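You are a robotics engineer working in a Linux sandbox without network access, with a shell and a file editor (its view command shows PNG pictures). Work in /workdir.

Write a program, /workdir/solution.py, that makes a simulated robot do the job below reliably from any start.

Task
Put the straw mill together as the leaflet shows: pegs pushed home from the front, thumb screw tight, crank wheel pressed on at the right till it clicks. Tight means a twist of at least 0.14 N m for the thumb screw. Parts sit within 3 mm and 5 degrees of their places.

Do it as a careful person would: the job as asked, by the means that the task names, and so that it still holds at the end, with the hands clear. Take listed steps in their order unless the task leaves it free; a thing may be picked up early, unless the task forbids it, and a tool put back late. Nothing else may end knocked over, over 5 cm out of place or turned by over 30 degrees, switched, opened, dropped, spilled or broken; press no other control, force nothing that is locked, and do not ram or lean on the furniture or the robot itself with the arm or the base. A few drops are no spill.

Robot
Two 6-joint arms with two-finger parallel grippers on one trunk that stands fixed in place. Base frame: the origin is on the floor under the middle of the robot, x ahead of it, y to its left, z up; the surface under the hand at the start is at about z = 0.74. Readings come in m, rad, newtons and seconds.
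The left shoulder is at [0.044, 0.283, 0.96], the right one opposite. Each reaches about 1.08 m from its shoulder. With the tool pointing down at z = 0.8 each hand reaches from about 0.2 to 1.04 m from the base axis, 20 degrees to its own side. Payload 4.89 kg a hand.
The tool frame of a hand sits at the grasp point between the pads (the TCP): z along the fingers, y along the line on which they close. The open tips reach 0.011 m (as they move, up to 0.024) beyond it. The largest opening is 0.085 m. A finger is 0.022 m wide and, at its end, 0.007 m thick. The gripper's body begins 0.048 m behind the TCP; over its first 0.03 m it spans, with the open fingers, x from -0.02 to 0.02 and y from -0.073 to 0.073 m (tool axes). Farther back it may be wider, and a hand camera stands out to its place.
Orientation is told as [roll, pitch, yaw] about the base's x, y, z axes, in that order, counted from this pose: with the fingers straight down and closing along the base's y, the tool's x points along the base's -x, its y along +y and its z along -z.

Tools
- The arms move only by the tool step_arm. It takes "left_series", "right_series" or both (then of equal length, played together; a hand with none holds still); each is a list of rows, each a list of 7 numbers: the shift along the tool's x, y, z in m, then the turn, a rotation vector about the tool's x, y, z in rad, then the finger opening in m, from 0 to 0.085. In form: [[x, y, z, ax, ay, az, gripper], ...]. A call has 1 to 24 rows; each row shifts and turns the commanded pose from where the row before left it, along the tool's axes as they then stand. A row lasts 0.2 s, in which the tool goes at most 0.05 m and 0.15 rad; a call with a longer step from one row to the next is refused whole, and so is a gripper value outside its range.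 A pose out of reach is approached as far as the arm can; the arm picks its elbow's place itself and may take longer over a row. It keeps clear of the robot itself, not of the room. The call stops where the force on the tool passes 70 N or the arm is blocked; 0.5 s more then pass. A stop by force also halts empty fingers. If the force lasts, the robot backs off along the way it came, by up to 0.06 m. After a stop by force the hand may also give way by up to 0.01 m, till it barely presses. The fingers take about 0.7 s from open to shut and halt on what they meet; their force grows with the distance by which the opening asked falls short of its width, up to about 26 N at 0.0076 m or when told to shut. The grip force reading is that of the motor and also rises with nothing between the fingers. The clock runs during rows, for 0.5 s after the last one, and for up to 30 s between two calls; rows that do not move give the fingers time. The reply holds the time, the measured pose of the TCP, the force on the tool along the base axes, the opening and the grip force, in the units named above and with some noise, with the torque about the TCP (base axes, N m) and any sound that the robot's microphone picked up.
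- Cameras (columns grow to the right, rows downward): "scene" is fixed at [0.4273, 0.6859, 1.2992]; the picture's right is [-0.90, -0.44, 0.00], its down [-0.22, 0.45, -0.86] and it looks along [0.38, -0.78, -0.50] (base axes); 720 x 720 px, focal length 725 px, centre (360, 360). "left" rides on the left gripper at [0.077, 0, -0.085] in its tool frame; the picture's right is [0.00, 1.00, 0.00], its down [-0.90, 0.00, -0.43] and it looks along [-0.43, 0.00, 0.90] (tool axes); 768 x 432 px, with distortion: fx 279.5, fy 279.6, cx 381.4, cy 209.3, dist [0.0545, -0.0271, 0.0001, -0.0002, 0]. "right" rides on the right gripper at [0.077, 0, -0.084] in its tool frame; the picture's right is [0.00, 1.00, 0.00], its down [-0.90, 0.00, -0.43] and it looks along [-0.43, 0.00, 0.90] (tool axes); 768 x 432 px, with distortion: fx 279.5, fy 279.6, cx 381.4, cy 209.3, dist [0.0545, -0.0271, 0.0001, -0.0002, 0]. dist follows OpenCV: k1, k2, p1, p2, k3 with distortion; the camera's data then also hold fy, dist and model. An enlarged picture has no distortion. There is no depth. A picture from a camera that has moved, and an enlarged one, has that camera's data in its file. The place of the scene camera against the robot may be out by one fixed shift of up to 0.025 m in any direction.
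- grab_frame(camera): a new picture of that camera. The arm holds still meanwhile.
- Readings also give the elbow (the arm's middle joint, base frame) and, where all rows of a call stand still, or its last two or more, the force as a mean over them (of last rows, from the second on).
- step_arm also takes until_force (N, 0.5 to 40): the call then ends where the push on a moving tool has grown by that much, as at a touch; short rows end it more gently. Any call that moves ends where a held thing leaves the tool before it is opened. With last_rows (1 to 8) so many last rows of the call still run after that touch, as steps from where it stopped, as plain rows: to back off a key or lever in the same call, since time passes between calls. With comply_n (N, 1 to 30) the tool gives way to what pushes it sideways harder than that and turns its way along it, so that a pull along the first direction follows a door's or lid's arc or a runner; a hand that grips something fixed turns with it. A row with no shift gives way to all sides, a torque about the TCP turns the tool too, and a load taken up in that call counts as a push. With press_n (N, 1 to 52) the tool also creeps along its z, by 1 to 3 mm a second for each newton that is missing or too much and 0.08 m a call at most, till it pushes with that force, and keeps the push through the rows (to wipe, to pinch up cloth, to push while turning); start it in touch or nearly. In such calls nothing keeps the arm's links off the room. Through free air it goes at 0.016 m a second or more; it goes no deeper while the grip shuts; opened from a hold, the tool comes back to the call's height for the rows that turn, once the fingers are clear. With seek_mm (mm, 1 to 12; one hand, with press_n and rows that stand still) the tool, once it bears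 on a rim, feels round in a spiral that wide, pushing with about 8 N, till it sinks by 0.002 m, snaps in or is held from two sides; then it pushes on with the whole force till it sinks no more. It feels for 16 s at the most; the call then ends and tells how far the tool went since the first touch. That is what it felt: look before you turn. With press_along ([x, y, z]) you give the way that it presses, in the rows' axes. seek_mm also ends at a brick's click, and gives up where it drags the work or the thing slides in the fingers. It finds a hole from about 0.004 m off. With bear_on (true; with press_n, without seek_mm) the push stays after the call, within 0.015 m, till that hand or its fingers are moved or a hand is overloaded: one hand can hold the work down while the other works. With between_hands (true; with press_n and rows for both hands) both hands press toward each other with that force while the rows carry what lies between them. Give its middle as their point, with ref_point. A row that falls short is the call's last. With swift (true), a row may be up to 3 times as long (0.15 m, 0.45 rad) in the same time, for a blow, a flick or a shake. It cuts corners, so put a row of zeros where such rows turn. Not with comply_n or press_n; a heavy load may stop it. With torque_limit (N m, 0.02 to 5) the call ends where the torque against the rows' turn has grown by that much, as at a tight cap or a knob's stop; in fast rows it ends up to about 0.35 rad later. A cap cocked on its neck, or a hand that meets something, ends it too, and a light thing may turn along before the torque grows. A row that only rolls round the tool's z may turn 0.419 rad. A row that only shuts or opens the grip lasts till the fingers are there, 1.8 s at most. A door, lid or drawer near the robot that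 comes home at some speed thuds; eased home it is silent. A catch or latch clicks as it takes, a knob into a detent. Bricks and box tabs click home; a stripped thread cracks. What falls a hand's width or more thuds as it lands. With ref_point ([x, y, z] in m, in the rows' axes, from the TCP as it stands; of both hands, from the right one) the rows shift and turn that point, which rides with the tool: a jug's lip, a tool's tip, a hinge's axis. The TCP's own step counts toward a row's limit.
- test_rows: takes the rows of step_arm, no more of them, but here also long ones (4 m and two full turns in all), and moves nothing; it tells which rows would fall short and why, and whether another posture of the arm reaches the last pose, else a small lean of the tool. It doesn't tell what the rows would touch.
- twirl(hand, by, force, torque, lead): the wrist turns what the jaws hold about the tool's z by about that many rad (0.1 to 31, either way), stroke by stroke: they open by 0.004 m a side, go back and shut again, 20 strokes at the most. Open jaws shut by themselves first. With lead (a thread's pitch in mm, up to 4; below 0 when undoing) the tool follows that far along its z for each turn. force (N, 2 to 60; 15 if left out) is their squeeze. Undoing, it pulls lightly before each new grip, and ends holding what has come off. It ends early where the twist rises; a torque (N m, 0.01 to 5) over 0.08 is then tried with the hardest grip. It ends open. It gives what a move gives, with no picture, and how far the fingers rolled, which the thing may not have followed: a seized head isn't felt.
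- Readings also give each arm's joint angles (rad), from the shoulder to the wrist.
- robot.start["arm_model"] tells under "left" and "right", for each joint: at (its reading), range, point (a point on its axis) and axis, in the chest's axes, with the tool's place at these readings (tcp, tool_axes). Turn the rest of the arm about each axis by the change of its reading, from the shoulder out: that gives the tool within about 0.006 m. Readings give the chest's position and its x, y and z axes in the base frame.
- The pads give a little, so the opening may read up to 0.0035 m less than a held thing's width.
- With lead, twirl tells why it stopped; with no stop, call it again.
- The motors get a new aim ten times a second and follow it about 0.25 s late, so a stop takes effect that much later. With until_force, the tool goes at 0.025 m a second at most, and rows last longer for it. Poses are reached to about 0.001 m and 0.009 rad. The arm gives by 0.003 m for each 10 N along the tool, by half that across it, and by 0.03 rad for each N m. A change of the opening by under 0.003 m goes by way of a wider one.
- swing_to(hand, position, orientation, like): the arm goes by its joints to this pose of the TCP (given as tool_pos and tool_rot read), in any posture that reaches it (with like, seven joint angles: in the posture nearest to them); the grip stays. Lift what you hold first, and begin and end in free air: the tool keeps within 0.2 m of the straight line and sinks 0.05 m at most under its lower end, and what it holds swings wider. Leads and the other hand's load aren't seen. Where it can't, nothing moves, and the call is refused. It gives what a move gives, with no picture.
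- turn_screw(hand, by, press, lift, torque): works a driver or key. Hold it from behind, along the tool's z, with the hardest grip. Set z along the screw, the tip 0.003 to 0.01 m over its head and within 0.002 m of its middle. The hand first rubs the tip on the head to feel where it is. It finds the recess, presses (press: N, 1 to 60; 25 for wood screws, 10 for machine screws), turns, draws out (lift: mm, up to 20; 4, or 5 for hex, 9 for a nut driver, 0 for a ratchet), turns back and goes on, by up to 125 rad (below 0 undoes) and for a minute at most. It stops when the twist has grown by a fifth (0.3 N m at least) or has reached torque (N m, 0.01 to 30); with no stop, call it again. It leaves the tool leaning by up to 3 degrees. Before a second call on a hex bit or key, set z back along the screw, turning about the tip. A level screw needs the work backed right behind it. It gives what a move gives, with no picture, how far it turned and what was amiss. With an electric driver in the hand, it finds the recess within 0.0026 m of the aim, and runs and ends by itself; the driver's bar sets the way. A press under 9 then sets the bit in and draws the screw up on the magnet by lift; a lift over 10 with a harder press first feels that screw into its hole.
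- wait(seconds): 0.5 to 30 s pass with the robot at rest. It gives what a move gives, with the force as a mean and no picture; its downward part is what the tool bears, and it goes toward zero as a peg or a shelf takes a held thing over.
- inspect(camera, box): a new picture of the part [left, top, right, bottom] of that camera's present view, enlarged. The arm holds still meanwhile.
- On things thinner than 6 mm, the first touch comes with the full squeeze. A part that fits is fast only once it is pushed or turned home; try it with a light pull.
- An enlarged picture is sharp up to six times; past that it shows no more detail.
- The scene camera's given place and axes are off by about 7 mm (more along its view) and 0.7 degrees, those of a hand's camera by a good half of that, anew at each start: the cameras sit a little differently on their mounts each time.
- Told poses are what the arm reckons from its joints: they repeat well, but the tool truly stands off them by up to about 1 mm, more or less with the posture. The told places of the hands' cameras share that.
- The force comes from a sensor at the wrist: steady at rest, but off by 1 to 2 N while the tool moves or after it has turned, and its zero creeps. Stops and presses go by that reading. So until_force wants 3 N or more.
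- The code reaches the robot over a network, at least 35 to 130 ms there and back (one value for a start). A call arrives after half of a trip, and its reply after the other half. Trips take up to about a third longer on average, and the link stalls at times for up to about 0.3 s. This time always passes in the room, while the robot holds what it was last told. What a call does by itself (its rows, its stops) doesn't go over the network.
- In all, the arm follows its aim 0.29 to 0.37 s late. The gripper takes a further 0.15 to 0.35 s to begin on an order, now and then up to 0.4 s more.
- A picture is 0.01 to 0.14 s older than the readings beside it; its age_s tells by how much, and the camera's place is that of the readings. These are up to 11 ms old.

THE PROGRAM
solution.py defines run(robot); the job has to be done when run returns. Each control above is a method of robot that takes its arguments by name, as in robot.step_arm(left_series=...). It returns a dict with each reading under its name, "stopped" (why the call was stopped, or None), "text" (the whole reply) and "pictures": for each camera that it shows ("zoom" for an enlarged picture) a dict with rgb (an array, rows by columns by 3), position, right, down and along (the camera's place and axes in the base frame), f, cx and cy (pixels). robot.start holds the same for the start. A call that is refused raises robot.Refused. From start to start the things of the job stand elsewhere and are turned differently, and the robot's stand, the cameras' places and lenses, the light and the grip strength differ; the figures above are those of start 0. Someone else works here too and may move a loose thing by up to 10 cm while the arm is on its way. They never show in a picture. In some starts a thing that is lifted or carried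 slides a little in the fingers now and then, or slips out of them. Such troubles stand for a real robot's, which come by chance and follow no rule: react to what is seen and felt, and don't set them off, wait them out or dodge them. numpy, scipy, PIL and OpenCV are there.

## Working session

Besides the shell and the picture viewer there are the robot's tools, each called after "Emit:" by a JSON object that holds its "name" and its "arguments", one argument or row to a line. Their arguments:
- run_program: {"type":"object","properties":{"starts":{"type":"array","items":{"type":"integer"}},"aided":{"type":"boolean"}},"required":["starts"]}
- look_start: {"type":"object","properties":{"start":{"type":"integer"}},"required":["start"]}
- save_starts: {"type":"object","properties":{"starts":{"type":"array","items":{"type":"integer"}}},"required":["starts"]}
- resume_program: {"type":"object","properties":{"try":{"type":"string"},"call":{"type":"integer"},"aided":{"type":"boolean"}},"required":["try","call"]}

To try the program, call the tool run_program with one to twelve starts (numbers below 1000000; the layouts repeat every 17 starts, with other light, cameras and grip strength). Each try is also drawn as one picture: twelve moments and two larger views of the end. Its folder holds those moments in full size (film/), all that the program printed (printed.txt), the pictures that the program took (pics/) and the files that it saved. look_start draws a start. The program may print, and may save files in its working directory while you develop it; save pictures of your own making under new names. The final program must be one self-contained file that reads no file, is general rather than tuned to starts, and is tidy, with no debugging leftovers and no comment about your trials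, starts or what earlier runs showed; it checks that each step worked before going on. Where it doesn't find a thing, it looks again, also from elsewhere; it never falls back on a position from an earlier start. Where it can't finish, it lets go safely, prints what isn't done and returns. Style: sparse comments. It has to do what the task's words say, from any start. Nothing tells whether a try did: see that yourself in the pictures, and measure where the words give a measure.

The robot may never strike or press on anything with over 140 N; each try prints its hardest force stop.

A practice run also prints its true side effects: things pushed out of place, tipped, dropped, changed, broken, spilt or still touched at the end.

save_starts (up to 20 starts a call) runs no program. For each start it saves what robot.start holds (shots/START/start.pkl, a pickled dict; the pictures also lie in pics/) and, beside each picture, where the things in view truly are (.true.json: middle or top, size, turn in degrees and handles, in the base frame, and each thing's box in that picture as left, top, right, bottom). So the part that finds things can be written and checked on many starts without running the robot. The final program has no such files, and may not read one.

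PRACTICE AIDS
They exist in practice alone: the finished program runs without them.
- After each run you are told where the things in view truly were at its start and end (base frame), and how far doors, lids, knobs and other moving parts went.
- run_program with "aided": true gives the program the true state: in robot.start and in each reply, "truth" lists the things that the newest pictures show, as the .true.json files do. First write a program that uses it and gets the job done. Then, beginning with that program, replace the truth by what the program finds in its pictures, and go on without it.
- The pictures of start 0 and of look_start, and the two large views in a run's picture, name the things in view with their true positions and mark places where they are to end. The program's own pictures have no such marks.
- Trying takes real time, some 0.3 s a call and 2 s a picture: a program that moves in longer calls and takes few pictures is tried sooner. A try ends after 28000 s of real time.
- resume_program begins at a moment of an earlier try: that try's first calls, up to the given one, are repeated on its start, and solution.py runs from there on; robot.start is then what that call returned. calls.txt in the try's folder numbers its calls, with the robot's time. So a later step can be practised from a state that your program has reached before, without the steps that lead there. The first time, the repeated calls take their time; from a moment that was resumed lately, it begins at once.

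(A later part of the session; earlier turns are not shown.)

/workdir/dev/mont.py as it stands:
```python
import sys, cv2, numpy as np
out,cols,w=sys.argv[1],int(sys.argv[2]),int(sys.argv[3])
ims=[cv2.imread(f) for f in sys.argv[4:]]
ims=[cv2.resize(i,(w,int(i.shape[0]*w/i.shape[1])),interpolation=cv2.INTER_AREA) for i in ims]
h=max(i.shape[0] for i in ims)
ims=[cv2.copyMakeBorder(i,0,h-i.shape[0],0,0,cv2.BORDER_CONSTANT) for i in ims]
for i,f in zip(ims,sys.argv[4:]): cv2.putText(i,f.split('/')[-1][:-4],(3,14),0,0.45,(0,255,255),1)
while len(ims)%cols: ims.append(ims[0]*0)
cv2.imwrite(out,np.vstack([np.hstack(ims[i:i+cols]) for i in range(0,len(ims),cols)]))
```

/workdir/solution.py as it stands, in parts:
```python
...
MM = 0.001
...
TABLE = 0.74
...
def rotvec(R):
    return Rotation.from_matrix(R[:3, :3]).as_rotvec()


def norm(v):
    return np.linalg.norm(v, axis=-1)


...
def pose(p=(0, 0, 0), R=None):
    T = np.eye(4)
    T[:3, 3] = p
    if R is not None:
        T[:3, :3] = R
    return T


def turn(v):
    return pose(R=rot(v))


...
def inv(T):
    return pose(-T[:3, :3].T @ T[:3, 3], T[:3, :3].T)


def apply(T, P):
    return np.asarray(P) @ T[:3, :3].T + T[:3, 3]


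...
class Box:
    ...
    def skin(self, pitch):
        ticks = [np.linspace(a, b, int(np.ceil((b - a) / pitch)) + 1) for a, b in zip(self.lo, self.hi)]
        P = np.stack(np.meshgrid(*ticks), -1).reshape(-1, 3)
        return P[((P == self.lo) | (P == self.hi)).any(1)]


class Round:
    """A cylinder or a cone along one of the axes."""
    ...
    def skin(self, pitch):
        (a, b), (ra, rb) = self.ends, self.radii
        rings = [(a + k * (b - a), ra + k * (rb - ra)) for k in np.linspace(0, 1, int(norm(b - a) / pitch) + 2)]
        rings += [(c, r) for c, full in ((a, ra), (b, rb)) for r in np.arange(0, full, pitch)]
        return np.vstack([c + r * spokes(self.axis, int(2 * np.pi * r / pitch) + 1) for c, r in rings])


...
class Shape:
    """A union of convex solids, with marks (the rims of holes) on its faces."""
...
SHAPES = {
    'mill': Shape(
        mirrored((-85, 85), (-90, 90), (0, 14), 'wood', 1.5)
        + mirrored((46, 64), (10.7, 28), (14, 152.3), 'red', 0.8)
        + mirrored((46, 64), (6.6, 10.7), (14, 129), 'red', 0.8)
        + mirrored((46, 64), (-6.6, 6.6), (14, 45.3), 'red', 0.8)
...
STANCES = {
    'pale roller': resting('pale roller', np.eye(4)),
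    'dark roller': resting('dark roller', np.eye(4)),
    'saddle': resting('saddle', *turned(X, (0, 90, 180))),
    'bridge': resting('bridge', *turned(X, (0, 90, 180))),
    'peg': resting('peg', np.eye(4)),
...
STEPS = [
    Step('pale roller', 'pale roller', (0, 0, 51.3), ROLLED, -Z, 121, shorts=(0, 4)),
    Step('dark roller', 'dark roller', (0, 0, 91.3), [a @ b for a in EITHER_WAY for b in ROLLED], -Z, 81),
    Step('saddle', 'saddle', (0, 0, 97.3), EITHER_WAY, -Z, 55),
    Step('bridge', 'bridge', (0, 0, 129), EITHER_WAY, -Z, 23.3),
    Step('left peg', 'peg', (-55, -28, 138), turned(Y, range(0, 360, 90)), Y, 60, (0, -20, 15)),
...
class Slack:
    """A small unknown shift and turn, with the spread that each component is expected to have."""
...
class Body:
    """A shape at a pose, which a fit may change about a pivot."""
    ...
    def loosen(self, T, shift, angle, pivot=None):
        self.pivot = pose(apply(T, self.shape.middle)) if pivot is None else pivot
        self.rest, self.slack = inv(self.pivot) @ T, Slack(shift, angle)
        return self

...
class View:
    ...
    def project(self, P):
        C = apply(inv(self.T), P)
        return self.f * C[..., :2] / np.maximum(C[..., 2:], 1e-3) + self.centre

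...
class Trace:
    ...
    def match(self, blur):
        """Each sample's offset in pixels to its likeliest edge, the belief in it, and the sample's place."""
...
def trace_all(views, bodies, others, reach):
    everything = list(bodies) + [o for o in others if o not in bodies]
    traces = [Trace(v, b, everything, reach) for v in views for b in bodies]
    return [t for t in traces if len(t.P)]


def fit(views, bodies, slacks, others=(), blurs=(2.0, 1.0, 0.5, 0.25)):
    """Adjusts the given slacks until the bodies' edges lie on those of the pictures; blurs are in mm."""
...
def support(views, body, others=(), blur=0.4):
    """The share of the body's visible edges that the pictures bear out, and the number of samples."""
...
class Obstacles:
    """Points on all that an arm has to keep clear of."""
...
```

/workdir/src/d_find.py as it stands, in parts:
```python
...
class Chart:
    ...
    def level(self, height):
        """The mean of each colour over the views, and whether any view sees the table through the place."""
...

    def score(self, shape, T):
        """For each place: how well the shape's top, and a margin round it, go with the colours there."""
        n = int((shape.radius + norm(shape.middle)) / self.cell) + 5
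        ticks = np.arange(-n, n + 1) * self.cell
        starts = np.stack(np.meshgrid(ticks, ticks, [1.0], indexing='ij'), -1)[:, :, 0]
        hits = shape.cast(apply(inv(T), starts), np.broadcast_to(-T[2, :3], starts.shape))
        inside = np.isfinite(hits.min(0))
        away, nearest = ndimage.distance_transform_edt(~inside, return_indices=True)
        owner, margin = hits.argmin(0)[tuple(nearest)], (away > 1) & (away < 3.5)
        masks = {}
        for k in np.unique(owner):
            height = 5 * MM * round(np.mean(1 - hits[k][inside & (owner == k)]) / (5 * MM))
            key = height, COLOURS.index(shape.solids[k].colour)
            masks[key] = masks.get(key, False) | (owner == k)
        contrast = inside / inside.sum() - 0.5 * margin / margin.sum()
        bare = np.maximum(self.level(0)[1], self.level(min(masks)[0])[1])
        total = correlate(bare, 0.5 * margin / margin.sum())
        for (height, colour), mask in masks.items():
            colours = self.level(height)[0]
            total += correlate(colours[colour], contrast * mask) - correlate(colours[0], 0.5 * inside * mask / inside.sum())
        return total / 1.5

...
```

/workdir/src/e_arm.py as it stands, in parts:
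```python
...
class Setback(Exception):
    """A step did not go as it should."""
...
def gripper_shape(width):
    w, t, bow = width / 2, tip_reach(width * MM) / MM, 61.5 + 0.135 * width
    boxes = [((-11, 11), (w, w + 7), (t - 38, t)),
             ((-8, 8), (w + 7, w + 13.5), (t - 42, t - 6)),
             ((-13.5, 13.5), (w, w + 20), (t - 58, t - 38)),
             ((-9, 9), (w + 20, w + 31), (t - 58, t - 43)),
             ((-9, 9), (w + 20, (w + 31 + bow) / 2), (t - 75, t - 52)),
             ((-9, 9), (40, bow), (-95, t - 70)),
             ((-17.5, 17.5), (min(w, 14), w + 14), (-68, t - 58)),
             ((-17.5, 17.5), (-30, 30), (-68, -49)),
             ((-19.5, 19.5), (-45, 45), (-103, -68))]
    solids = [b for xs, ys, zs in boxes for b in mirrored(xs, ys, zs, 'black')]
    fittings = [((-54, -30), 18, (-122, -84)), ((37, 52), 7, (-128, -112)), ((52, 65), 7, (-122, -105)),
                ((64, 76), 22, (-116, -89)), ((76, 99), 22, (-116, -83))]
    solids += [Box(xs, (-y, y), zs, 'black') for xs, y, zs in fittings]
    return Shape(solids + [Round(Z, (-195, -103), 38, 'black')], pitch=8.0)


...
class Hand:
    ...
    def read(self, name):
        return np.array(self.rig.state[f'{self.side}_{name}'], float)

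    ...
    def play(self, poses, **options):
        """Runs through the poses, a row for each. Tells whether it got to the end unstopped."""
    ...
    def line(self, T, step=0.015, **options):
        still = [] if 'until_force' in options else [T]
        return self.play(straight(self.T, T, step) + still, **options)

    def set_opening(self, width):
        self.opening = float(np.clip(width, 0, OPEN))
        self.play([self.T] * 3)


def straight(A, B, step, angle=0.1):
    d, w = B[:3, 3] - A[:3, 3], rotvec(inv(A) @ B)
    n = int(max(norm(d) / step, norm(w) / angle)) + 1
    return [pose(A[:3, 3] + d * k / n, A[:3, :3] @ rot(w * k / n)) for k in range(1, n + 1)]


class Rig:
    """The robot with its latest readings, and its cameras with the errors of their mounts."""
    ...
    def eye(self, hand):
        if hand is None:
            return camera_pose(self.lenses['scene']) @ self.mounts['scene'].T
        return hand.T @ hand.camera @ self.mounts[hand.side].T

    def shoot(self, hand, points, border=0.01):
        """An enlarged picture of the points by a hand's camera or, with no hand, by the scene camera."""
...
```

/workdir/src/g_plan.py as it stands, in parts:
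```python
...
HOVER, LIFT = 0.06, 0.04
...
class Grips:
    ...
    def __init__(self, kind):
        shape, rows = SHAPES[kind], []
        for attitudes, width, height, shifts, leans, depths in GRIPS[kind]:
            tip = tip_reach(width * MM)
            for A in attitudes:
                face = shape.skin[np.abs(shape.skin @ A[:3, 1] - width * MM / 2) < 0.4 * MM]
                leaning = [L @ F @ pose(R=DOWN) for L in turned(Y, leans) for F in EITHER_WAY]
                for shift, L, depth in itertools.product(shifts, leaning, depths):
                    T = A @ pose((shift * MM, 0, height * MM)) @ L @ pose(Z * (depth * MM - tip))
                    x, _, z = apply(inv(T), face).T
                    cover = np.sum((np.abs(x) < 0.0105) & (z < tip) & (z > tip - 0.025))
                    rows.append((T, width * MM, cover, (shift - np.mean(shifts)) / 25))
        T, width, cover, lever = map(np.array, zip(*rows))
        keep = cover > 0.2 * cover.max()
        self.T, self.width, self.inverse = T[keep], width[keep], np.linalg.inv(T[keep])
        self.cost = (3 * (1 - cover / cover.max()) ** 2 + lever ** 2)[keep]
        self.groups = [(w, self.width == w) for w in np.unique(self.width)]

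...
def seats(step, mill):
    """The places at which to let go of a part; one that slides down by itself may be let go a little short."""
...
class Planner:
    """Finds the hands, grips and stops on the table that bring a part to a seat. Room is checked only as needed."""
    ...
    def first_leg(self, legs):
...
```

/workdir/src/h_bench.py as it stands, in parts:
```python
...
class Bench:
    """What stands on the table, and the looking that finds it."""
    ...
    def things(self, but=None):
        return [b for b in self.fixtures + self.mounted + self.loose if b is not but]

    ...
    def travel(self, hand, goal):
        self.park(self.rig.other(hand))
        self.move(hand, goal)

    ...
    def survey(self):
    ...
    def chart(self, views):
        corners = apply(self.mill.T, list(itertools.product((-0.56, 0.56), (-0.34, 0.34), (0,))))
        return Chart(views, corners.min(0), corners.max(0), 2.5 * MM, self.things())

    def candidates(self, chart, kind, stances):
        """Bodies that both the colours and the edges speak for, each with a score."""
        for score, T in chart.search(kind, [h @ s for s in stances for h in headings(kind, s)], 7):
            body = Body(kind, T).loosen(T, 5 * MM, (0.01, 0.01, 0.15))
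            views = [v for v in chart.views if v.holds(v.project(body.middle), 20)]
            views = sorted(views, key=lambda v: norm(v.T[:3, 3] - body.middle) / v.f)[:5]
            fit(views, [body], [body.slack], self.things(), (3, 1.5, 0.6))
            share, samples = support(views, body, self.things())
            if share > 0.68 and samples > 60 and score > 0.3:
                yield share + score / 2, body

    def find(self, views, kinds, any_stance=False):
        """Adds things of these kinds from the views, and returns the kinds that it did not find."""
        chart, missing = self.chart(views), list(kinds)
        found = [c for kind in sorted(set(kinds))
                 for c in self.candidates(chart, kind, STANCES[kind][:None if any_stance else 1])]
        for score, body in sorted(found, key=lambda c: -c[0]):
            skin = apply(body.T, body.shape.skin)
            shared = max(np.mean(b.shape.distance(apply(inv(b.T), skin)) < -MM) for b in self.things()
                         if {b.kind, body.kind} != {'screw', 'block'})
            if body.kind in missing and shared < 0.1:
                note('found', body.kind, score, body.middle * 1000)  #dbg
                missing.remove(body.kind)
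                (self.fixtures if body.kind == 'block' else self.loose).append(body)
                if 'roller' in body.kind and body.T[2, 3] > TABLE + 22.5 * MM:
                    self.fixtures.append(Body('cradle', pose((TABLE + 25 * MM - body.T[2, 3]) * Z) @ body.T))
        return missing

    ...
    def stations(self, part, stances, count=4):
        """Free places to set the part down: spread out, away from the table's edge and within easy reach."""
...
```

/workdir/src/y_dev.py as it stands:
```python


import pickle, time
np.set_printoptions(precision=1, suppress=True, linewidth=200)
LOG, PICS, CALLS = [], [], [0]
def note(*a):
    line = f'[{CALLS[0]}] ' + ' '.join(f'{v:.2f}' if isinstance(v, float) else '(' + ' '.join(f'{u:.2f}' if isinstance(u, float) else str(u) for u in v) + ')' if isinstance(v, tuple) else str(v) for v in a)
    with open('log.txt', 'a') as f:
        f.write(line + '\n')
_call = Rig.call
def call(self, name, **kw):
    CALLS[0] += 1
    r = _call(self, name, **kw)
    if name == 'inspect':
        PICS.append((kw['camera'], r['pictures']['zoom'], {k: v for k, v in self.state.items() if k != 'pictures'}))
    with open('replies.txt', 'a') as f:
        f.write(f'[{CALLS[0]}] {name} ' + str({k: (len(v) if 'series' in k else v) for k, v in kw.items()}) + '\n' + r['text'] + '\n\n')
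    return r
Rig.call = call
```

```bash
cd /workdir && python - <<'E'
p='/workdir/src/e_arm.py'; s=open(p).read()
s=s.replace("""             ((-17.5, 17.5), (min(w, 14), w + 14), (-68, t - 58)),
             ((-17.5, 17.5), (-30, 30), (-68, -49)),
             ((-19.5, 19.5), (-45, 45), (-103, -68))]""","""             ((-17.5, 17.5), (min(w, 14), w + 8), (-60, t - 58)),
             ((-17.5, 17.5), (-35, 35), (-72, -49)),
             ((-19.5, 19.5), (-42.5, 42.5), (-103, -72))]""")
s=s.replace("""    return Shape(solids + [Round(Z, (-195, -103), 38, 'black')], pitch=8.0)""","""    return Shape(solids + [Round(Z, (-195, -103), 38, 'black'), Round(Z, (-103, -70), (38, 20), 'black')], pitch=8.0)""")
open(p,'w').write(s)
p='/workdir/src/g_plan.py'; s=open(p).read()
s=s.replace("face = shape.skin[np.abs(shape.skin @ A[:3, 1] - width * MM / 2) < 0.4 * MM]","face = shape.skin[np.abs(apply(inv(A), shape.skin)[:, 1] - width * MM / 2) < 0.4 * MM]")
open(p,'w').write(s)
p='/workdir/src/h_bench.py'; s=open(p).read()
s=s.replace("share > 0.68","share > 0.62")
a=s.index("                if 'roller' in body.kind and body.T"); b=s.index("        return missing")
s=s[:a]+'''                if 'roller' in body.kind and chart.bare(apply(body.T, [(0, -0.03, 0), (0, 0.03, 0)])).max() < 0.5:
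                    self.fixtures.append(Body('cradle', pose((TABLE + 25 * MM - body.T[2, 3]) * Z) @ body.T))
'''+s[b:]
s+='''
    def at_rest(self, part):
        """The part's pose, levelled and put at the height of what it lies on, if it is that near to such a pose."""
        T = part.T
        up = max([*np.eye(3), *-np.eye(3)], key=lambda axis: T[2, :3] @ axis)
        if 'roller' in part.kind:
            T, up = T @ turn(X * -np.arctan2(T[2, 1], T[2, 2])), Z
        if T[2, :3] @ up > np.cos(0.1):
            about = pose(part.shape.middle)
            T = T @ about @ turn(np.cross(up, T[2, :3])) @ inv(about)
        floors = {'cradle': 5 * MM, 'block': 4 * MM, 'mill': 14 * MM}
        under = [floors[b.kind] for b in self.fixtures
                 if b.kind in floors and (np.abs(apply(inv(b.T), part.middle)) < b.shape.hi)[:2].all()]
        rise = TABLE + max(under, default=0) - apply(T, part.shape.corners)[:, 2].min()
        return pose(rise * Z) @ T if abs(rise) < 4 * MM else T

    def relocate(self, hand, part, blurs=(3, 1.5, 0.7, 0.3)):
        """Fits a loose part afresh from near by. Tells whether it is there."""
        T = self.at_rest(part)
        view = self.rig.shoot(hand, apply(T, part.shape.corners), 0.015)
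        part.loosen(T, (5 * MM, 5 * MM, 0.3 * MM), (0.005, 0.005, 0.15))
        fit([view], [part], [part.slack], self.things(), blurs)
        share, samples = support([view], part, self.things())
        note('  relocate', part.kind, share, samples, part.slack.x * 1000); show(view, [part], self.things())  #dbg
        return share > 0.65

    def sight(self, hand, spot=None):
        """Fits the held part and, near the given spot, the mill as this hand sees it. Returns the mill's pose."""
        part, T = hand.load, hand.T @ inv(hand.grip)
        part.loosen(T, (3 * MM, 0.7 * MM, 3 * MM), (0.01, 0.06, 0.01), hand.T @ pose(0.012 * Z))
        mill, points = Body('mill', self.mill.T), apply(T, part.shape.corners)
        others = self.things(self.mill) + [mill, part]
        if spot is None:
            views = [self.rig.shoot(hand, points)]
        else:
            points = np.vstack([points, spot])
            views = [self.rig.shoot(hand, points, 0.04), self.rig.shoot(None, points, 0.05)]
            mill.loosen(mill.T, MM, 0.003, pose(spot))
            views[1].slack = Slack(2 * MM, 0.002)
            fit(views, [mill], [mill.slack, views[1].slack], others, (1, 0.5, 0.25))
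        fit(views, [part], [part.slack], others, (2, 1, 0.5, 0.25))
        share = support(views[:1], part, others)[0]
        note('  sight', part.kind, *[support([v], part, others) for v in views], part.slack.x * 1000, *([] if spot is None else ['mill', *[support([v], mill, others) for v in views], mill.slack.x * 1000])); [show(v, [part, mill], others) for v in views]  #dbg
        if share < 0.5:
            raise Setback(f'the {part.kind} is not seen in the fingers')
        hand.grip = inv(part.T) @ hand.T
        return mill.T

    def examine(self, hand, part, goal):
        """Fits a mounted part, and returns its pose in the mill's frame with the share of its edges borne out."""
        mill = Body('mill', self.mill.T).loosen(self.mill.T, MM, 0.003, pose(part.middle))
        others, points = self.things(self.mill) + [mill], apply(part.T, part.shape.corners)
        views = [self.rig.shoot(hand, points, 0.03), self.rig.shoot(None, points, 0.05)]
        views[1].slack = Slack(2 * MM, 0.002)
        fit(views, [mill], [mill.slack, views[1].slack], others, (1, 0.5, 0.25))
        part.loosen(mill.T @ goal, 2 * MM, 0.04)
        fit(views, [part], [part.slack], others, (2, 1, 0.5, 0.25))
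        found, share = inv(mill.T) @ part.T, support(views, part, others)[0]
        note('  examine', part.kind, *[support([v], part, others) for v in views], found[:3, 3] * 1000, np.degrees(rotvec(found @ inv(goal)))); [show(v, [part, mill], others) for v in views]  #dbg
        part.loosen(self.mill.T @ found, 0, 0)
        return found, share
'''
open(p,'w').write(s)
p='/workdir/src/d_find.py'; s=open(p).read()
s=s.replace('''    def score(self, shape, T):''','''    def bare(self, points):
        cells = np.round((points - self.grid[0, 0])[:, :2] / self.cell).astype(int)
        return self.level(5 * MM)[1][tuple(np.clip(cells, 0, np.array(self.grid.shape[:2]) - 1).T)]

    def score(self, shape, T):''')
open(p,'w').write(s)
E
cat >> src/y_dev.py <<'E'
def show(view, bodies, others=()):
    im = view.rgb[:, :, ::-1].clip(0, 255).astype(np.uint8).copy()
    for t in trace_all([view], bodies, others, 0.001):
        gap, bel, W = t.match(0.0004)
        for p, b in zip(view.project(W), bel):
            cv2.circle(im, tuple(int(x) for x in p * 16), 14, (255, 255, 0) if b > .3 else (255, 0, 255), -1, cv2.LINE_AA, 4)
    cv2.imwrite(f'o{CALLS[0]:03d}{"s" if im.shape[0] > 600 else "h"}.jpg', im)
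E
cat > src/k_job.py <<'E'


# ---------------------------------------------------------------- the job

def offset(A, B):
    """The distance and the angle between two poses."""
    return norm(A[:3, 3] - B[:3, 3]), norm(rotvec(inv(A) @ B))


class Job:
    def __init__(self, robot):
        self.rig = Rig(robot)
        self.bench = Bench(self.rig)

    def choose(self, step):
        """The part to take for this step, and the first leg of its way."""
        bench, best = self.bench, None
        for legs, stances, count in ((1, 0, 0), (2, 1, 4), (3, None, 2)):
            for part in [b for b in bench.loose if b.kind == step.kind]:
                part.loosen(bench.at_rest(part), 0, 0)
                targets = seats(step, bench.mill.T) + bench.stations(part, STANCES[part.kind][:stances], count)
                obstacles = Obstacles(bench.things(part), bench.clutter)
                leg = Planner(self.rig.hands, part, targets, obstacles).first_leg(legs)
                if leg and (best is None or leg.cost < best[1].cost):
                    best = part, leg
            if best and best[1].cost < 6 * legs:
                break
        if best is None:
            raise Setback(f'no way was found to bring the {step.kind} to its place')
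        note('plan', step.name, best[1].hand.side, float(best[1].cost), 'seat' if best[1].target.seat else best[1].target.T[:3, 3] * 1000, best[1].target.short, best[1].grip[:3, 3] * 1000)  #dbg
        return best

    def pick(self, part, leg):
        """Takes the part up. Returns False, with empty fingers, if it lies otherwise than the plan assumed."""
        bench, hand, planned = self.bench, leg.hand, part.T @ leg.grip
        hand.set_opening(leg.opening)
        bench.travel(hand, planned @ pose(-HOVER * Z))
        if not bench.relocate(hand, part):
            raise Setback(f'the {part.kind} is not where it was')
        tool = part.T @ leg.grip
        if np.any(np.array(offset(tool, planned)) > (4 * MM, 0.07)):
            return False
        hand.line(tool @ pose(-0.035 * Z), 0.01)
        if not hand.line(tool, 0.004, until_force=6):
            hand.line(tool @ pose(-HOVER * Z))
            raise Setback(f'the fingers met something on the way to the {part.kind}')
        note('  at part', (inv(tool) @ hand.T)[:3, 3] * 1000, rotvec(inv(tool) @ hand.T) * 1000)  #dbg
        hand.set_opening(leg.width - 0.012)
        note('  closed', hand.width * 1000, float(hand.read('gripper_force')), hand.force)  #dbg
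        if not -4.5 * MM < hand.width - leg.width < 2 * MM:
            hand.set_opening(leg.opening)
            hand.line(tool @ pose(-HOVER * Z))
            raise Setback(f'the fingers did not close on the {part.kind} as they should')
        bench.loose.remove(part)
        hand.load, hand.grip = part, inv(part.T) @ hand.T
        hand.line(pose(LIFT * Z) @ hand.T, 0.01)
        bench.sight(hand)
        return True

    def set_down(self, hand, place):
        bench, part = self.bench, hand.load
        bench.travel(hand, pose(LIFT * Z) @ place.T @ hand.grip)
        bench.sight(hand)
        tool = place.T @ hand.grip
        hand.line(pose(8 * MM * Z) @ tool, 0.01)
        hand.line(pose(-2 * MM * Z) @ tool, 1.5 * MM, until_force=4)
        note('  down', (hand.T - tool)[:3, 3] * 1000, hand.force)  #dbg
        part.loosen(hand.T @ inv(hand.grip), 0, 0)
        bench.loose.append(part)
        hand.load = None
        hand.set_opening(hand.width + place.margin + MM)
        hand.line(hand.T @ pose(-HOVER * Z), 0.012)

    def mount(self, hand, step, place):
        bench, part = self.bench, hand.load
        goal = pose(step.way * place.short) @ inv(bench.mill.T) @ place.T
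        spot = apply(bench.mill.T, goal[:3, 3] + (step.entry if step.depth > 0.05 and step.way[2] else 0))

        def tool(mill, shift):
            return mill @ pose(shift) @ goal @ hand.grip

        bench.travel(hand, tool(bench.mill.T, step.standoff))
        mill = bench.sight(hand, spot)
        hand.line(tool(mill, step.entry), 0.006)
        for attempt in range(4):
            mill = bench.sight(hand, spot)
            way = mill[:3, :3] @ step.way
            left = (tool(mill, 0 * Z) - hand.T)[:3, 3] @ way
            note('  aim', (tool(mill, -left * step.way) - hand.T)[:3, 3] @ mill[:3, :3] * 1000, rotvec(tool(mill, 0 * Z) @ inv(hand.T)) @ mill[:3, :3] * 1000, hand.force)  #dbg
            end = place.short or -3 * MM
            hand.play([tool(mill, -d * step.way) for d in np.linspace(left - 1.5 * MM, end, int((left - end) / (2.5 * MM)) + 1)], until_force=8)
            left = (tool(mill, 0 * Z) - hand.T)[:3, 3] @ way
            note('  in', (tool(mill, 0 * Z) - hand.T)[:3, 3] @ mill[:3, :3] * 1000, rotvec(tool(mill, 0 * Z) @ inv(hand.T)) @ mill[:3, :3] * 1000, hand.force, bool(self.rig.state['stopped']))  #dbg
            if left < place.short + 1.5 * MM:
                break
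            hand.line(pose(-5 * MM * way) @ hand.T, 0.005)
        else:
            raise Setback(f'the {step.name} does not go in')
        if step.kind in ('screw', 'wheel'): raise Setback('stop')  #dbg
        part.loosen(bench.mill.T @ goal, 0, 0)
        bench.mounted.append(part)
        hand.load = None
        hand.set_opening(hand.width + place.margin + MM)
        hand.play(straight(hand.T, tool(mill, step.entry), 0.01) + straight(tool(mill, step.entry), tool(mill, step.standoff), 0.01))
        bench.examine(hand, part, goal)

    def carry_out(self, step):
        for _ in range(8):
            part, leg = self.choose(step)
            if not self.pick(part, leg):
                continue
            if leg.target.seat:
                return self.mount(leg.hand, step, leg.target)
            self.set_down(leg.hand, leg.target)
E
cat > src/probe5.py <<'E'

def run(robot):
    job = Job(robot)
    try:
        job.bench.survey()
        for step in STEPS:
            checkpoint(job)
            job.carry_out(step)
    except Setback as e:
        note('SETBACK', e); print(e)
    finally:
        checkpoint(job)
        pickle.dump((robot.start, PICS), open('survey.pkl', 'wb'))
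E
cat >> src/y_dev.py <<'E'
class Saver(pickle.Pickler):
    def persistent_id(self, o):
        if isinstance(o, type) and globals().get(o.__name__) is o and o.__module__ == Job.__module__: return ('class', o.__name__)
        if isinstance(o, Shape):
            for k, v in SHAPES.items():
                if v is o: return ('shape', k)
        if o is self.robot: return ('robot', 0)
def checkpoint(job):
    def plain(b): return (b.kind, b.T.tolist())
    b = job.bench
    if b.mill is None or not hasattr(b, 'spots'): return
    state = dict(calls=CALLS[0], mounts={k: m.x.tolist() for k, m in job.rig.mounts.items()}, fixtures=[plain(x) for x in b.fixtures], loose=[plain(x) for x in b.loose],
                 mounted=[plain(x) for x in b.mounted], clutter=b.clutter.astype(np.float32), spots=b.spots.astype(np.float32), arm_model=job.rig.state['arm_model'],
                 hands=[(h.opening, h.load and plain(h.load), None if h.grip is None else h.grip.tolist(), h.camera.tolist()) for h in job.rig.hands],
                 lenses={k: {**v, 'rgb': v['rgb'].shape} for k, v in job.rig.lenses.items()}, state={k: v for k, v in job.rig.state.items() if k != 'pictures'})
    pickle.dump(state, open(f'ck{CALLS[0]:03d}.pkl', 'wb'))
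def restore(robot, blob):
    import base64, zlib
    s = pickle.loads(zlib.decompress(base64.b64decode(blob)))
    CALLS[0] = s['calls']
    class Proxy:
        start = {**s['state'], 'pictures': {k: {**v, 'rgb': np.zeros(v['rgb'], np.uint8)} for k, v in s['lenses'].items()}}
        def __getattr__(self, k): return getattr(robot, k)
    job = Job(Proxy())
    def body(x): return Body(x[0], np.array(x[1]))
    b = job.bench
    for k, x in s['mounts'].items(): job.rig.mounts[k].x = np.array(x)
    b.fixtures, b.loose, b.mounted = ([body(x) for x in s[k]] for k in ('fixtures', 'loose', 'mounted'))
    b.mill, b.clutter, b.spots = b.fixtures[0], s['clutter'].astype(float), s['spots'].astype(float)
    for h, (o, load, grip, cam) in zip(job.rig.hands, s['hands']):
        h.opening, h.load, h.grip, h.camera = o, load and body(load), grip and np.array(grip), np.array(cam)
    return job
E
python - <<'E'
p='/workdir/src/y_dev.py'; s=open(p).read()
a=s.index("class Saver"); b=s.index("def checkpoint"); open(p,'w').write(s[:a]+s[b:])
E
cat > mk.sh <<'E'
#!/bin/bash
# mk.sh main [checkpoint.pkl]
cd /workdir; cat src/[a-m]_*.py src/y_dev.py > solution.py
[ -n "$2" ] && python -c "import base64,zlib,sys;print('BLOB =',base64.b64encode(zlib.compress(open('$2','rb').read())))" >> solution.py || echo "BLOB = None" >> solution.py
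cat src/$1.py >> solution.py; python -c "import solution"
E
chmod +x mk.sh; ./mk.sh probe5
```

```text
(no output)
```

Emit:
{"name": "run_program", "arguments": {
  "starts": [5,8]
}}

```text
start 5: the program ran to its end; ended at 148 s after 73 calls; force stops 0; side effects: mill drive is still touched; picture: runs/010_start5/film.png
truly, at the start (base frame, m): long pale roller middle [0.824, 0.121, 0.765], turned 89.0 degrees; short dark roller middle [0.904, 0.12, 0.765], turned 79.0 degrees; brass saddle middle [0.704, 0.134, 0.753], turned 27.0 degrees; beech bridge middle [0.93, -0.424, 0.749], turned 115.0 degrees; locking peg middle [0.835, -0.288, 0.749], turned 52.0 degrees; straw guide middle [1.01, 0.108, 0.75], turned -71.0 degrees; locking peg middle [0.698, -0.339, 0.749], turned -96.0 degrees; straw guide middle [0.682, 0.232, 0.75], turned 129.0 degrees; thumb screw middle [0.817, -0.416, 0.762], turned 45.0 degrees; crank wheel middle [0.712, -0.408, 0.76], turned -118.0 degrees; screw block middle [0.82, -0.448, 0.752], turned -111.0 degrees
truly, at the end (base frame, m): long pale roller middle [0.84, -0.143, 0.907], turned -116.0 degrees; short dark roller middle [0.904, 0.12, 0.765], turned 177.0 degrees; brass saddle middle [0.704, 0.134, 0.753], turned 27.0 degrees; beech bridge middle [0.93, -0.424, 0.749], turned 115.0 degrees; locking peg middle [0.835, -0.288, 0.749], turned 52.0 degrees; straw guide middle [1.01, 0.108, 0.75], turned -71.0 degrees; locking peg middle [0.698, -0.339, 0.749], turned -96.0 degrees; straw guide middle [0.682, 0.232, 0.75], turned 129.0 degrees; thumb screw middle [0.817, -0.416, 0.762], turned 45.0 degrees; crank wheel middle [0.712, -0.408, 0.76], turned -118.0 degrees; straw mill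 leaflet middle [1.14, -0.172, 0.873], turned -94.0 degrees; roller rest middle [0.864, 0.125, 0.745], turned -97.0 degrees; screw block middle [0.82, -0.448, 0.752], turned -111.0 degrees
the pale roller does not go in

start 8: the program ran to its end; ended at 224 s after 113 calls; force stops 0; side effects: none; picture: runs/010_start8/film.png
truly, at the start (base frame, m): long pale roller middle [0.78, 0.192, 0.765], turned 64.0 degrees; short dark roller middle [0.853, 0.158, 0.765], turned 55.0 degrees; brass saddle middle [0.739, 0.008, 0.753], turned 103.0 degrees; beech bridge middle [0.957, -0.228, 0.749], turned 102.0 degrees; locking peg middle [0.715, -0.104, 0.749], turned 72.0 degrees; straw guide middle [0.76, 0.337, 0.75], turned -140.0 degrees; locking peg middle [0.839, -0.172, 0.749], turned -105.0 degrees; straw guide middle [0.954, 0.27, 0.75], turned 98.0 degrees; thumb screw middle [0.9, -0.382, 0.762], turned -136.0 degrees; crank wheel middle [0.808, -0.351, 0.76], turned -66.0 degrees; screw block middle [0.927, -0.358, 0.752], turned -78.0 degrees; beaded caul middle [0.76, -0.605, 0.747], turned -90.0 degrees; beaded caul middle [0.852, -0.605, 0.747], turned -90.0 degrees
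truly, at the end (base frame, m): long pale roller middle [0.89, -0.04, 0.792], turned 0.0 degrees; short dark roller middle [0.891, -0.031, 0.832], turned 0.0 degrees; brass saddle middle [0.89, -0.031, 0.85], turned -90.0 degrees; beech bridge middle [0.957, -0.228, 0.749], turned 102.0 degrees; locking peg middle [0.715, -0.104, 0.749], turned 72.0 degrees; straw guide middle [0.76, 0.337, 0.75], turned -140.0 degrees; locking peg middle [0.839, -0.172, 0.749], turned -105.0 degrees; straw guide middle [0.954, 0.27, 0.75], turned 98.0 degrees; thumb screw middle [0.9, -0.382, 0.762], turned -136.0 degrees; crank wheel middle [0.808, -0.351, 0.76], turned -66.0 degrees; roller rest middle [0.819, 0.179, 0.745], turned -121.0 degrees; straw mill leaflet middle [1.193, -0.025, 0.873], turned -89.0 degrees; screw block middle [0.927, -0.358, 0.752], turned -78.0 degrees
no way was found to bring the bridge to its place
```

```bash
cd /workdir; grep -v found runs/010_start5/log.txt | cut -c1-200
```

```text
[27] scene (0.93 1181) [  5.1  11.5 -12.   -3.9 -12.4   7.4]
[27] leaflet [1.38, 1.3, 1.3, 0.84, 1.19, 1.28] [ 1.  -0.2]
[44] calib 0.96 8 [ 839.5 -129.3  740. ] [-1.4  1.7  1.5 -2.6 -0.   1.2] [ 1.2 -2.7  0.2 -9.3  0.7  0.9]
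[44] plan pale roller right 1.27 seat 0.00 [ 2.  -1.7 16.1]
[48]   relocate pale roller 0.85 249 [ 0.4 -0.3  0.1 -3.   0.4 -5.7]
[50]   at part [ 0.7  0.3 -0.4] [-5.   1.9  3.8]
[51]   closed 40.00 39.80 [0.5 0.3 1.2]
[53]   sight pale roller (0.72 222) [ -0.3   0.4   1.8  -1.9 -49.5 -17.7]
[56]   sight pale roller (0.80 217) (0.16 229) [ -0.1   0.6   1.6  -0.6 -41.    7.9] mill (0.93 512) (0.17 417) [-0.  -0.7  0.9  1.3 -0.5 -2.5]
[59]   sight pale roller (0.81 221) (0.27 232) [-0.6 -0.5 -1.1  0.6 39.6 -2.4] mill (0.93 515) (0.15 480) [ 0.1 -0.4  0.6  1.2 -1.6 -1.6]
[59]   aim [ 0.8 -0.3  0. ] [-0.8 39.6 -1.8] [ 0.3 -0.8 -2.2]
[60]   in [   0.3   -0.8 -109.4] [-5.3  2.6 -5.5] [ 0.3  2.  -3.2] True
[63]   sight pale roller (0.83 224) (0.32 210) [-0.8  0.3  0.2 -0.1 31.4  3.3] mill (0.94 617) (0.16 497) [-0.  -0.3  0.6  0.4 -1.2 -3.4]
[63]   aim [ 0.5  0.2 -0. ] [ 0.9 26.1 -1.6] [ 0.1  0.4 -1.9]
[64]   in [   0.5   -0.4 -107. ] [-5.3  1.2  2.1] [-0.6  0.2 -2.7] True
[67]   sight pale roller (0.72 220) (0.23 200) [-0.6 -0.1  0.2  1.  78.3  4.4] mill (0.92 621) (0.15 490) [-0.1 -0.6  0.6  0.2 -1.5 -3.1]
[67]   aim [2.  0.1 0. ] [-2.6 79.2  6.4] [ 0.6  0.1 -2.2]
[68]   in [   0.7   -0.8 -105. ] [ 1.5  3.2 -0.3] [-1.   0.3 -1.6] True
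[71]   sight pale roller (0.68 220) (0.20 201) [-1.5  0.2 -0.4 -0.4 90.  -0.5] mill (0.90 643) (0.16 501) [-0.1 -0.5  0.4  1.  -0.7 -2.5]
[71]   aim [ 2.2 -0.   0. ] [ 1.7 94.  -0.7] [ 0.  -0.5 -1.6]
[72]   in [   0.4   -0.3 -103.1] [-3.9  1.1 -2.3] [-0.1  0.4 -1.6] True
[73] SETBACK the pale roller does not go in
```

```bash
cd /workdir; grep -v found runs/010_start8/log.txt | cut -c1-170 | tail -n +4; grep -v -E "^(left|right|chest|clock|$)" runs/010_start5/replies.txt | sed -n '/^\[50\]/,/^\[65\]/p' | cut -c1-250; cd runs/010_start5; python ../../dev/mont.py ../../views/a.png 3 640 o053h.jpg o059h.jpg o071h.jpg o059s.jpg ../010_start8/o059s.jpg ../010_start8/o1*s.jpg; python - <<'E'
import cv2; i=cv2.imread('/workdir/views/a.png'); import numpy as np; cv2.imwrite('/workdir/views/a.png',np.vstack([i[:365],i[640:1280]]))
E
```

```text
[44] plan pale roller left 2.86 seat 0.00 [-2.   0.  16.2]
[48]   relocate pale roller 0.90 250 [-1.1 -0.6 -0.3 -1.1  0.6 -4.6]
[50]   at part [ 0.6  0.2 -0.5] [0.5 1.4 4.1]
[51]   closed 40.00 29.70 [ 1.1 -0.5  1.1]
[53]   sight pale roller (0.91 221) [-0.4 -1.4 -0.9  1.9  1.1  3.2]
[56]   sight pale roller (0.91 220) (0.14 203) [ 1.   0.5 -0.3 -0.3  2.7  1.7] mill (0.96 655) (0.47 419) [-0.6 -0.3  0.4 -0.1  0.3  2.5]
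[59]   sight pale roller (0.93 221) (0.19 201) [-0.1 -0.  -0.3  0.2 -2.7  1.6] mill (0.97 627) (0.53 447) [-0.7 -0.3  0.3 -0.7  1.2  2.2]
[59]   aim [ 0.8 -0.5  0. ] [2.4 3.6 3.8] [ 0.9  0.3 -1.7]
[62]   in [ 0.2 -0.1 -2. ] [2.4 3.6 3.8] [-0.5  0.5 -2. ] False
[66]   examine pale roller (0.90 136) (0.25 123) [-0.2 -0.1 53.3] [0.  3.6 0.4]
[66] plan dark roller left 0.15 seat 0.00 [ 2.   0.  16.2]
[70]   relocate dark roller 0.91 222 [-0.7  0.3 -0.6  0.1 -0.1 -3.2]
[72]   at part [ 0.2 -0.3 -0.2] [1.9 2.  0.8]
[73]   closed 40.00 30.20 [0.3 0.  0.3]
[75]   sight dark roller (0.95 201) [-0.   1.2 -0.5 -1.4 -1.1  2.7]
[78]   sight dark roller (0.96 192) (0.16 192) [-1.3 -0.3  0.4  0.4 -9.7  0.1] mill (0.97 406) (0.45 405) [-0.8  0.4 -0.   1.3  2.7  0.3]
[81]   sight dark roller (0.95 191) (0.19 190) [ 0.3  0.2  0.1 -0.1 -3.7 -0.8] mill (0.96 367) (0.49 414) [-0.7  0.3 -0.1  1.4  2.3  0.3]
[81]   aim [ 0.1 -0.7  0. ] [-2.5 -1.9  2.7] [ 0.6  0.  -1.2]
[83]   in [ -0.4   0.1 -26.7] [ 1.5 -2.  -5.8] [ 0.1  0.3 -2.3] True
[86]   sight dark roller (0.96 126) (0.33 98) [ 0.4 -0.1 -1.   0.2  5.7 -0.8] mill (0.97 436) (0.49 527) [-0.4  0.6  0.4  2.1  3.9  0.9]
[86]   aim [-0.8  0.5 -0. ] [-3.1  4.5 -4.6] [ 4.8  0.6 -4.6]
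[87]   in [-0.5  0.4 -0.2] [-0.2  1.4 -2.2] [ 4.2 -0.7  2.9] False
[91]   examine dark roller (0.98 118) (0.12 104) [ 0.9  0.6 91.9] [ 0.  -1.2 -0.2]
[91] plan saddle right 4.09 seat 0.00 [-2.9  0.  41.5]
[95]   relocate saddle 0.94 196 [ 0.8 -0.9  0.2  1.2  0.  -0.6]
[97]   at part [-0.2  0.5 -0.5] [-2.7  2.6  4.1]
[98]   closed 12.00 29.70 [-0.3 -0.3  0.6]
[100]   sight saddle (0.91 113) [-0.5  1.3  0.5 -4.7  9.2  4.8]
[104]   sight saddle (0.84 122) (0.19 253) [-0.3 -0.3  0.9  3.9 34.5 -7.1] mill (0.97 374) (0.40 386) [ 1.3  0.1  1.2 -0.2 -1.1  0.6]
[107]   sight saddle (0.90 112) (0.21 248) [  1.8  -0.   -1.7   0.5 -36.4  -3.3] mill (0.92 433) (0.46 426) [ 1.4  0.2  1.1  0.  -1.2  1.1]
[107]   aim [ 0.3 -0.1  0. ] [-1.1 40.9 -8. ] [-6.6 10.9 -2.6]
[109]   in [0.1 0.2 0.2] [-4.9 -4.1 -0.9] [2.4 0.3 0.6] False
[113]   examine saddle (0.92 234) (0.32 140) [ 1.4  0.8 96.2] [ 2.9 -3.7  0.1]
[50] step_arm {'right_series': 9, 'until_force': 6}
[51] step_arm {'right_series': 3}
[52] step_arm {'right_series': 6}
[53] inspect {'camera': 'right', 'box': [49, 11, 715, 385]}
1.16 times; it has an f, cx and cy of its own
[54] step_arm {'right_series': 19}
[55] inspect {'camera': 'right', 'box': [0, 0, 768, 432]}
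0.92 times; it has an f, cx and cy of its own
[56] inspect {'camera': 'scene', 'box': [243, 235, 383, 375]}
5.14 times; it has an f, cx and cy of its own
[57] step_arm {'right_series': 5}
[58] inspect {'camera': 'right', 'box': [0, 0, 768, 432]}
0.92 times; it has an f, cx and cy of its own
[59] inspect {'camera': 'scene', 'box': [244, 250, 383, 389]}
5.18 times; it has an f, cx and cy of its own
[60] step_arm {'right_series': 18, 'until_force': 8}
stopped in row 11 (right hand): the force on the tool changed by as much as was asked; the commanded pose now lies on the row's line, as far along as the tool got
[61] step_arm {'right_series': 2}
[62] inspect {'camera': 'right', 'box': [0, 0, 768, 432]}
0.92 times; it has an f, cx and cy of its own
[63] inspect {'camera': 'scene', 'box': [244, 257, 383, 396]}
5.18 times; it has an f, cx and cy of its own
[64] step_arm {'right_series': 24, 'until_force': 8}
stopped in row 8 (right hand): the force on the tool changed by as much as was asked; the commanded pose now lies on the row's line, as far along as the tool got
[65] step_arm {'right_series': 2}
```

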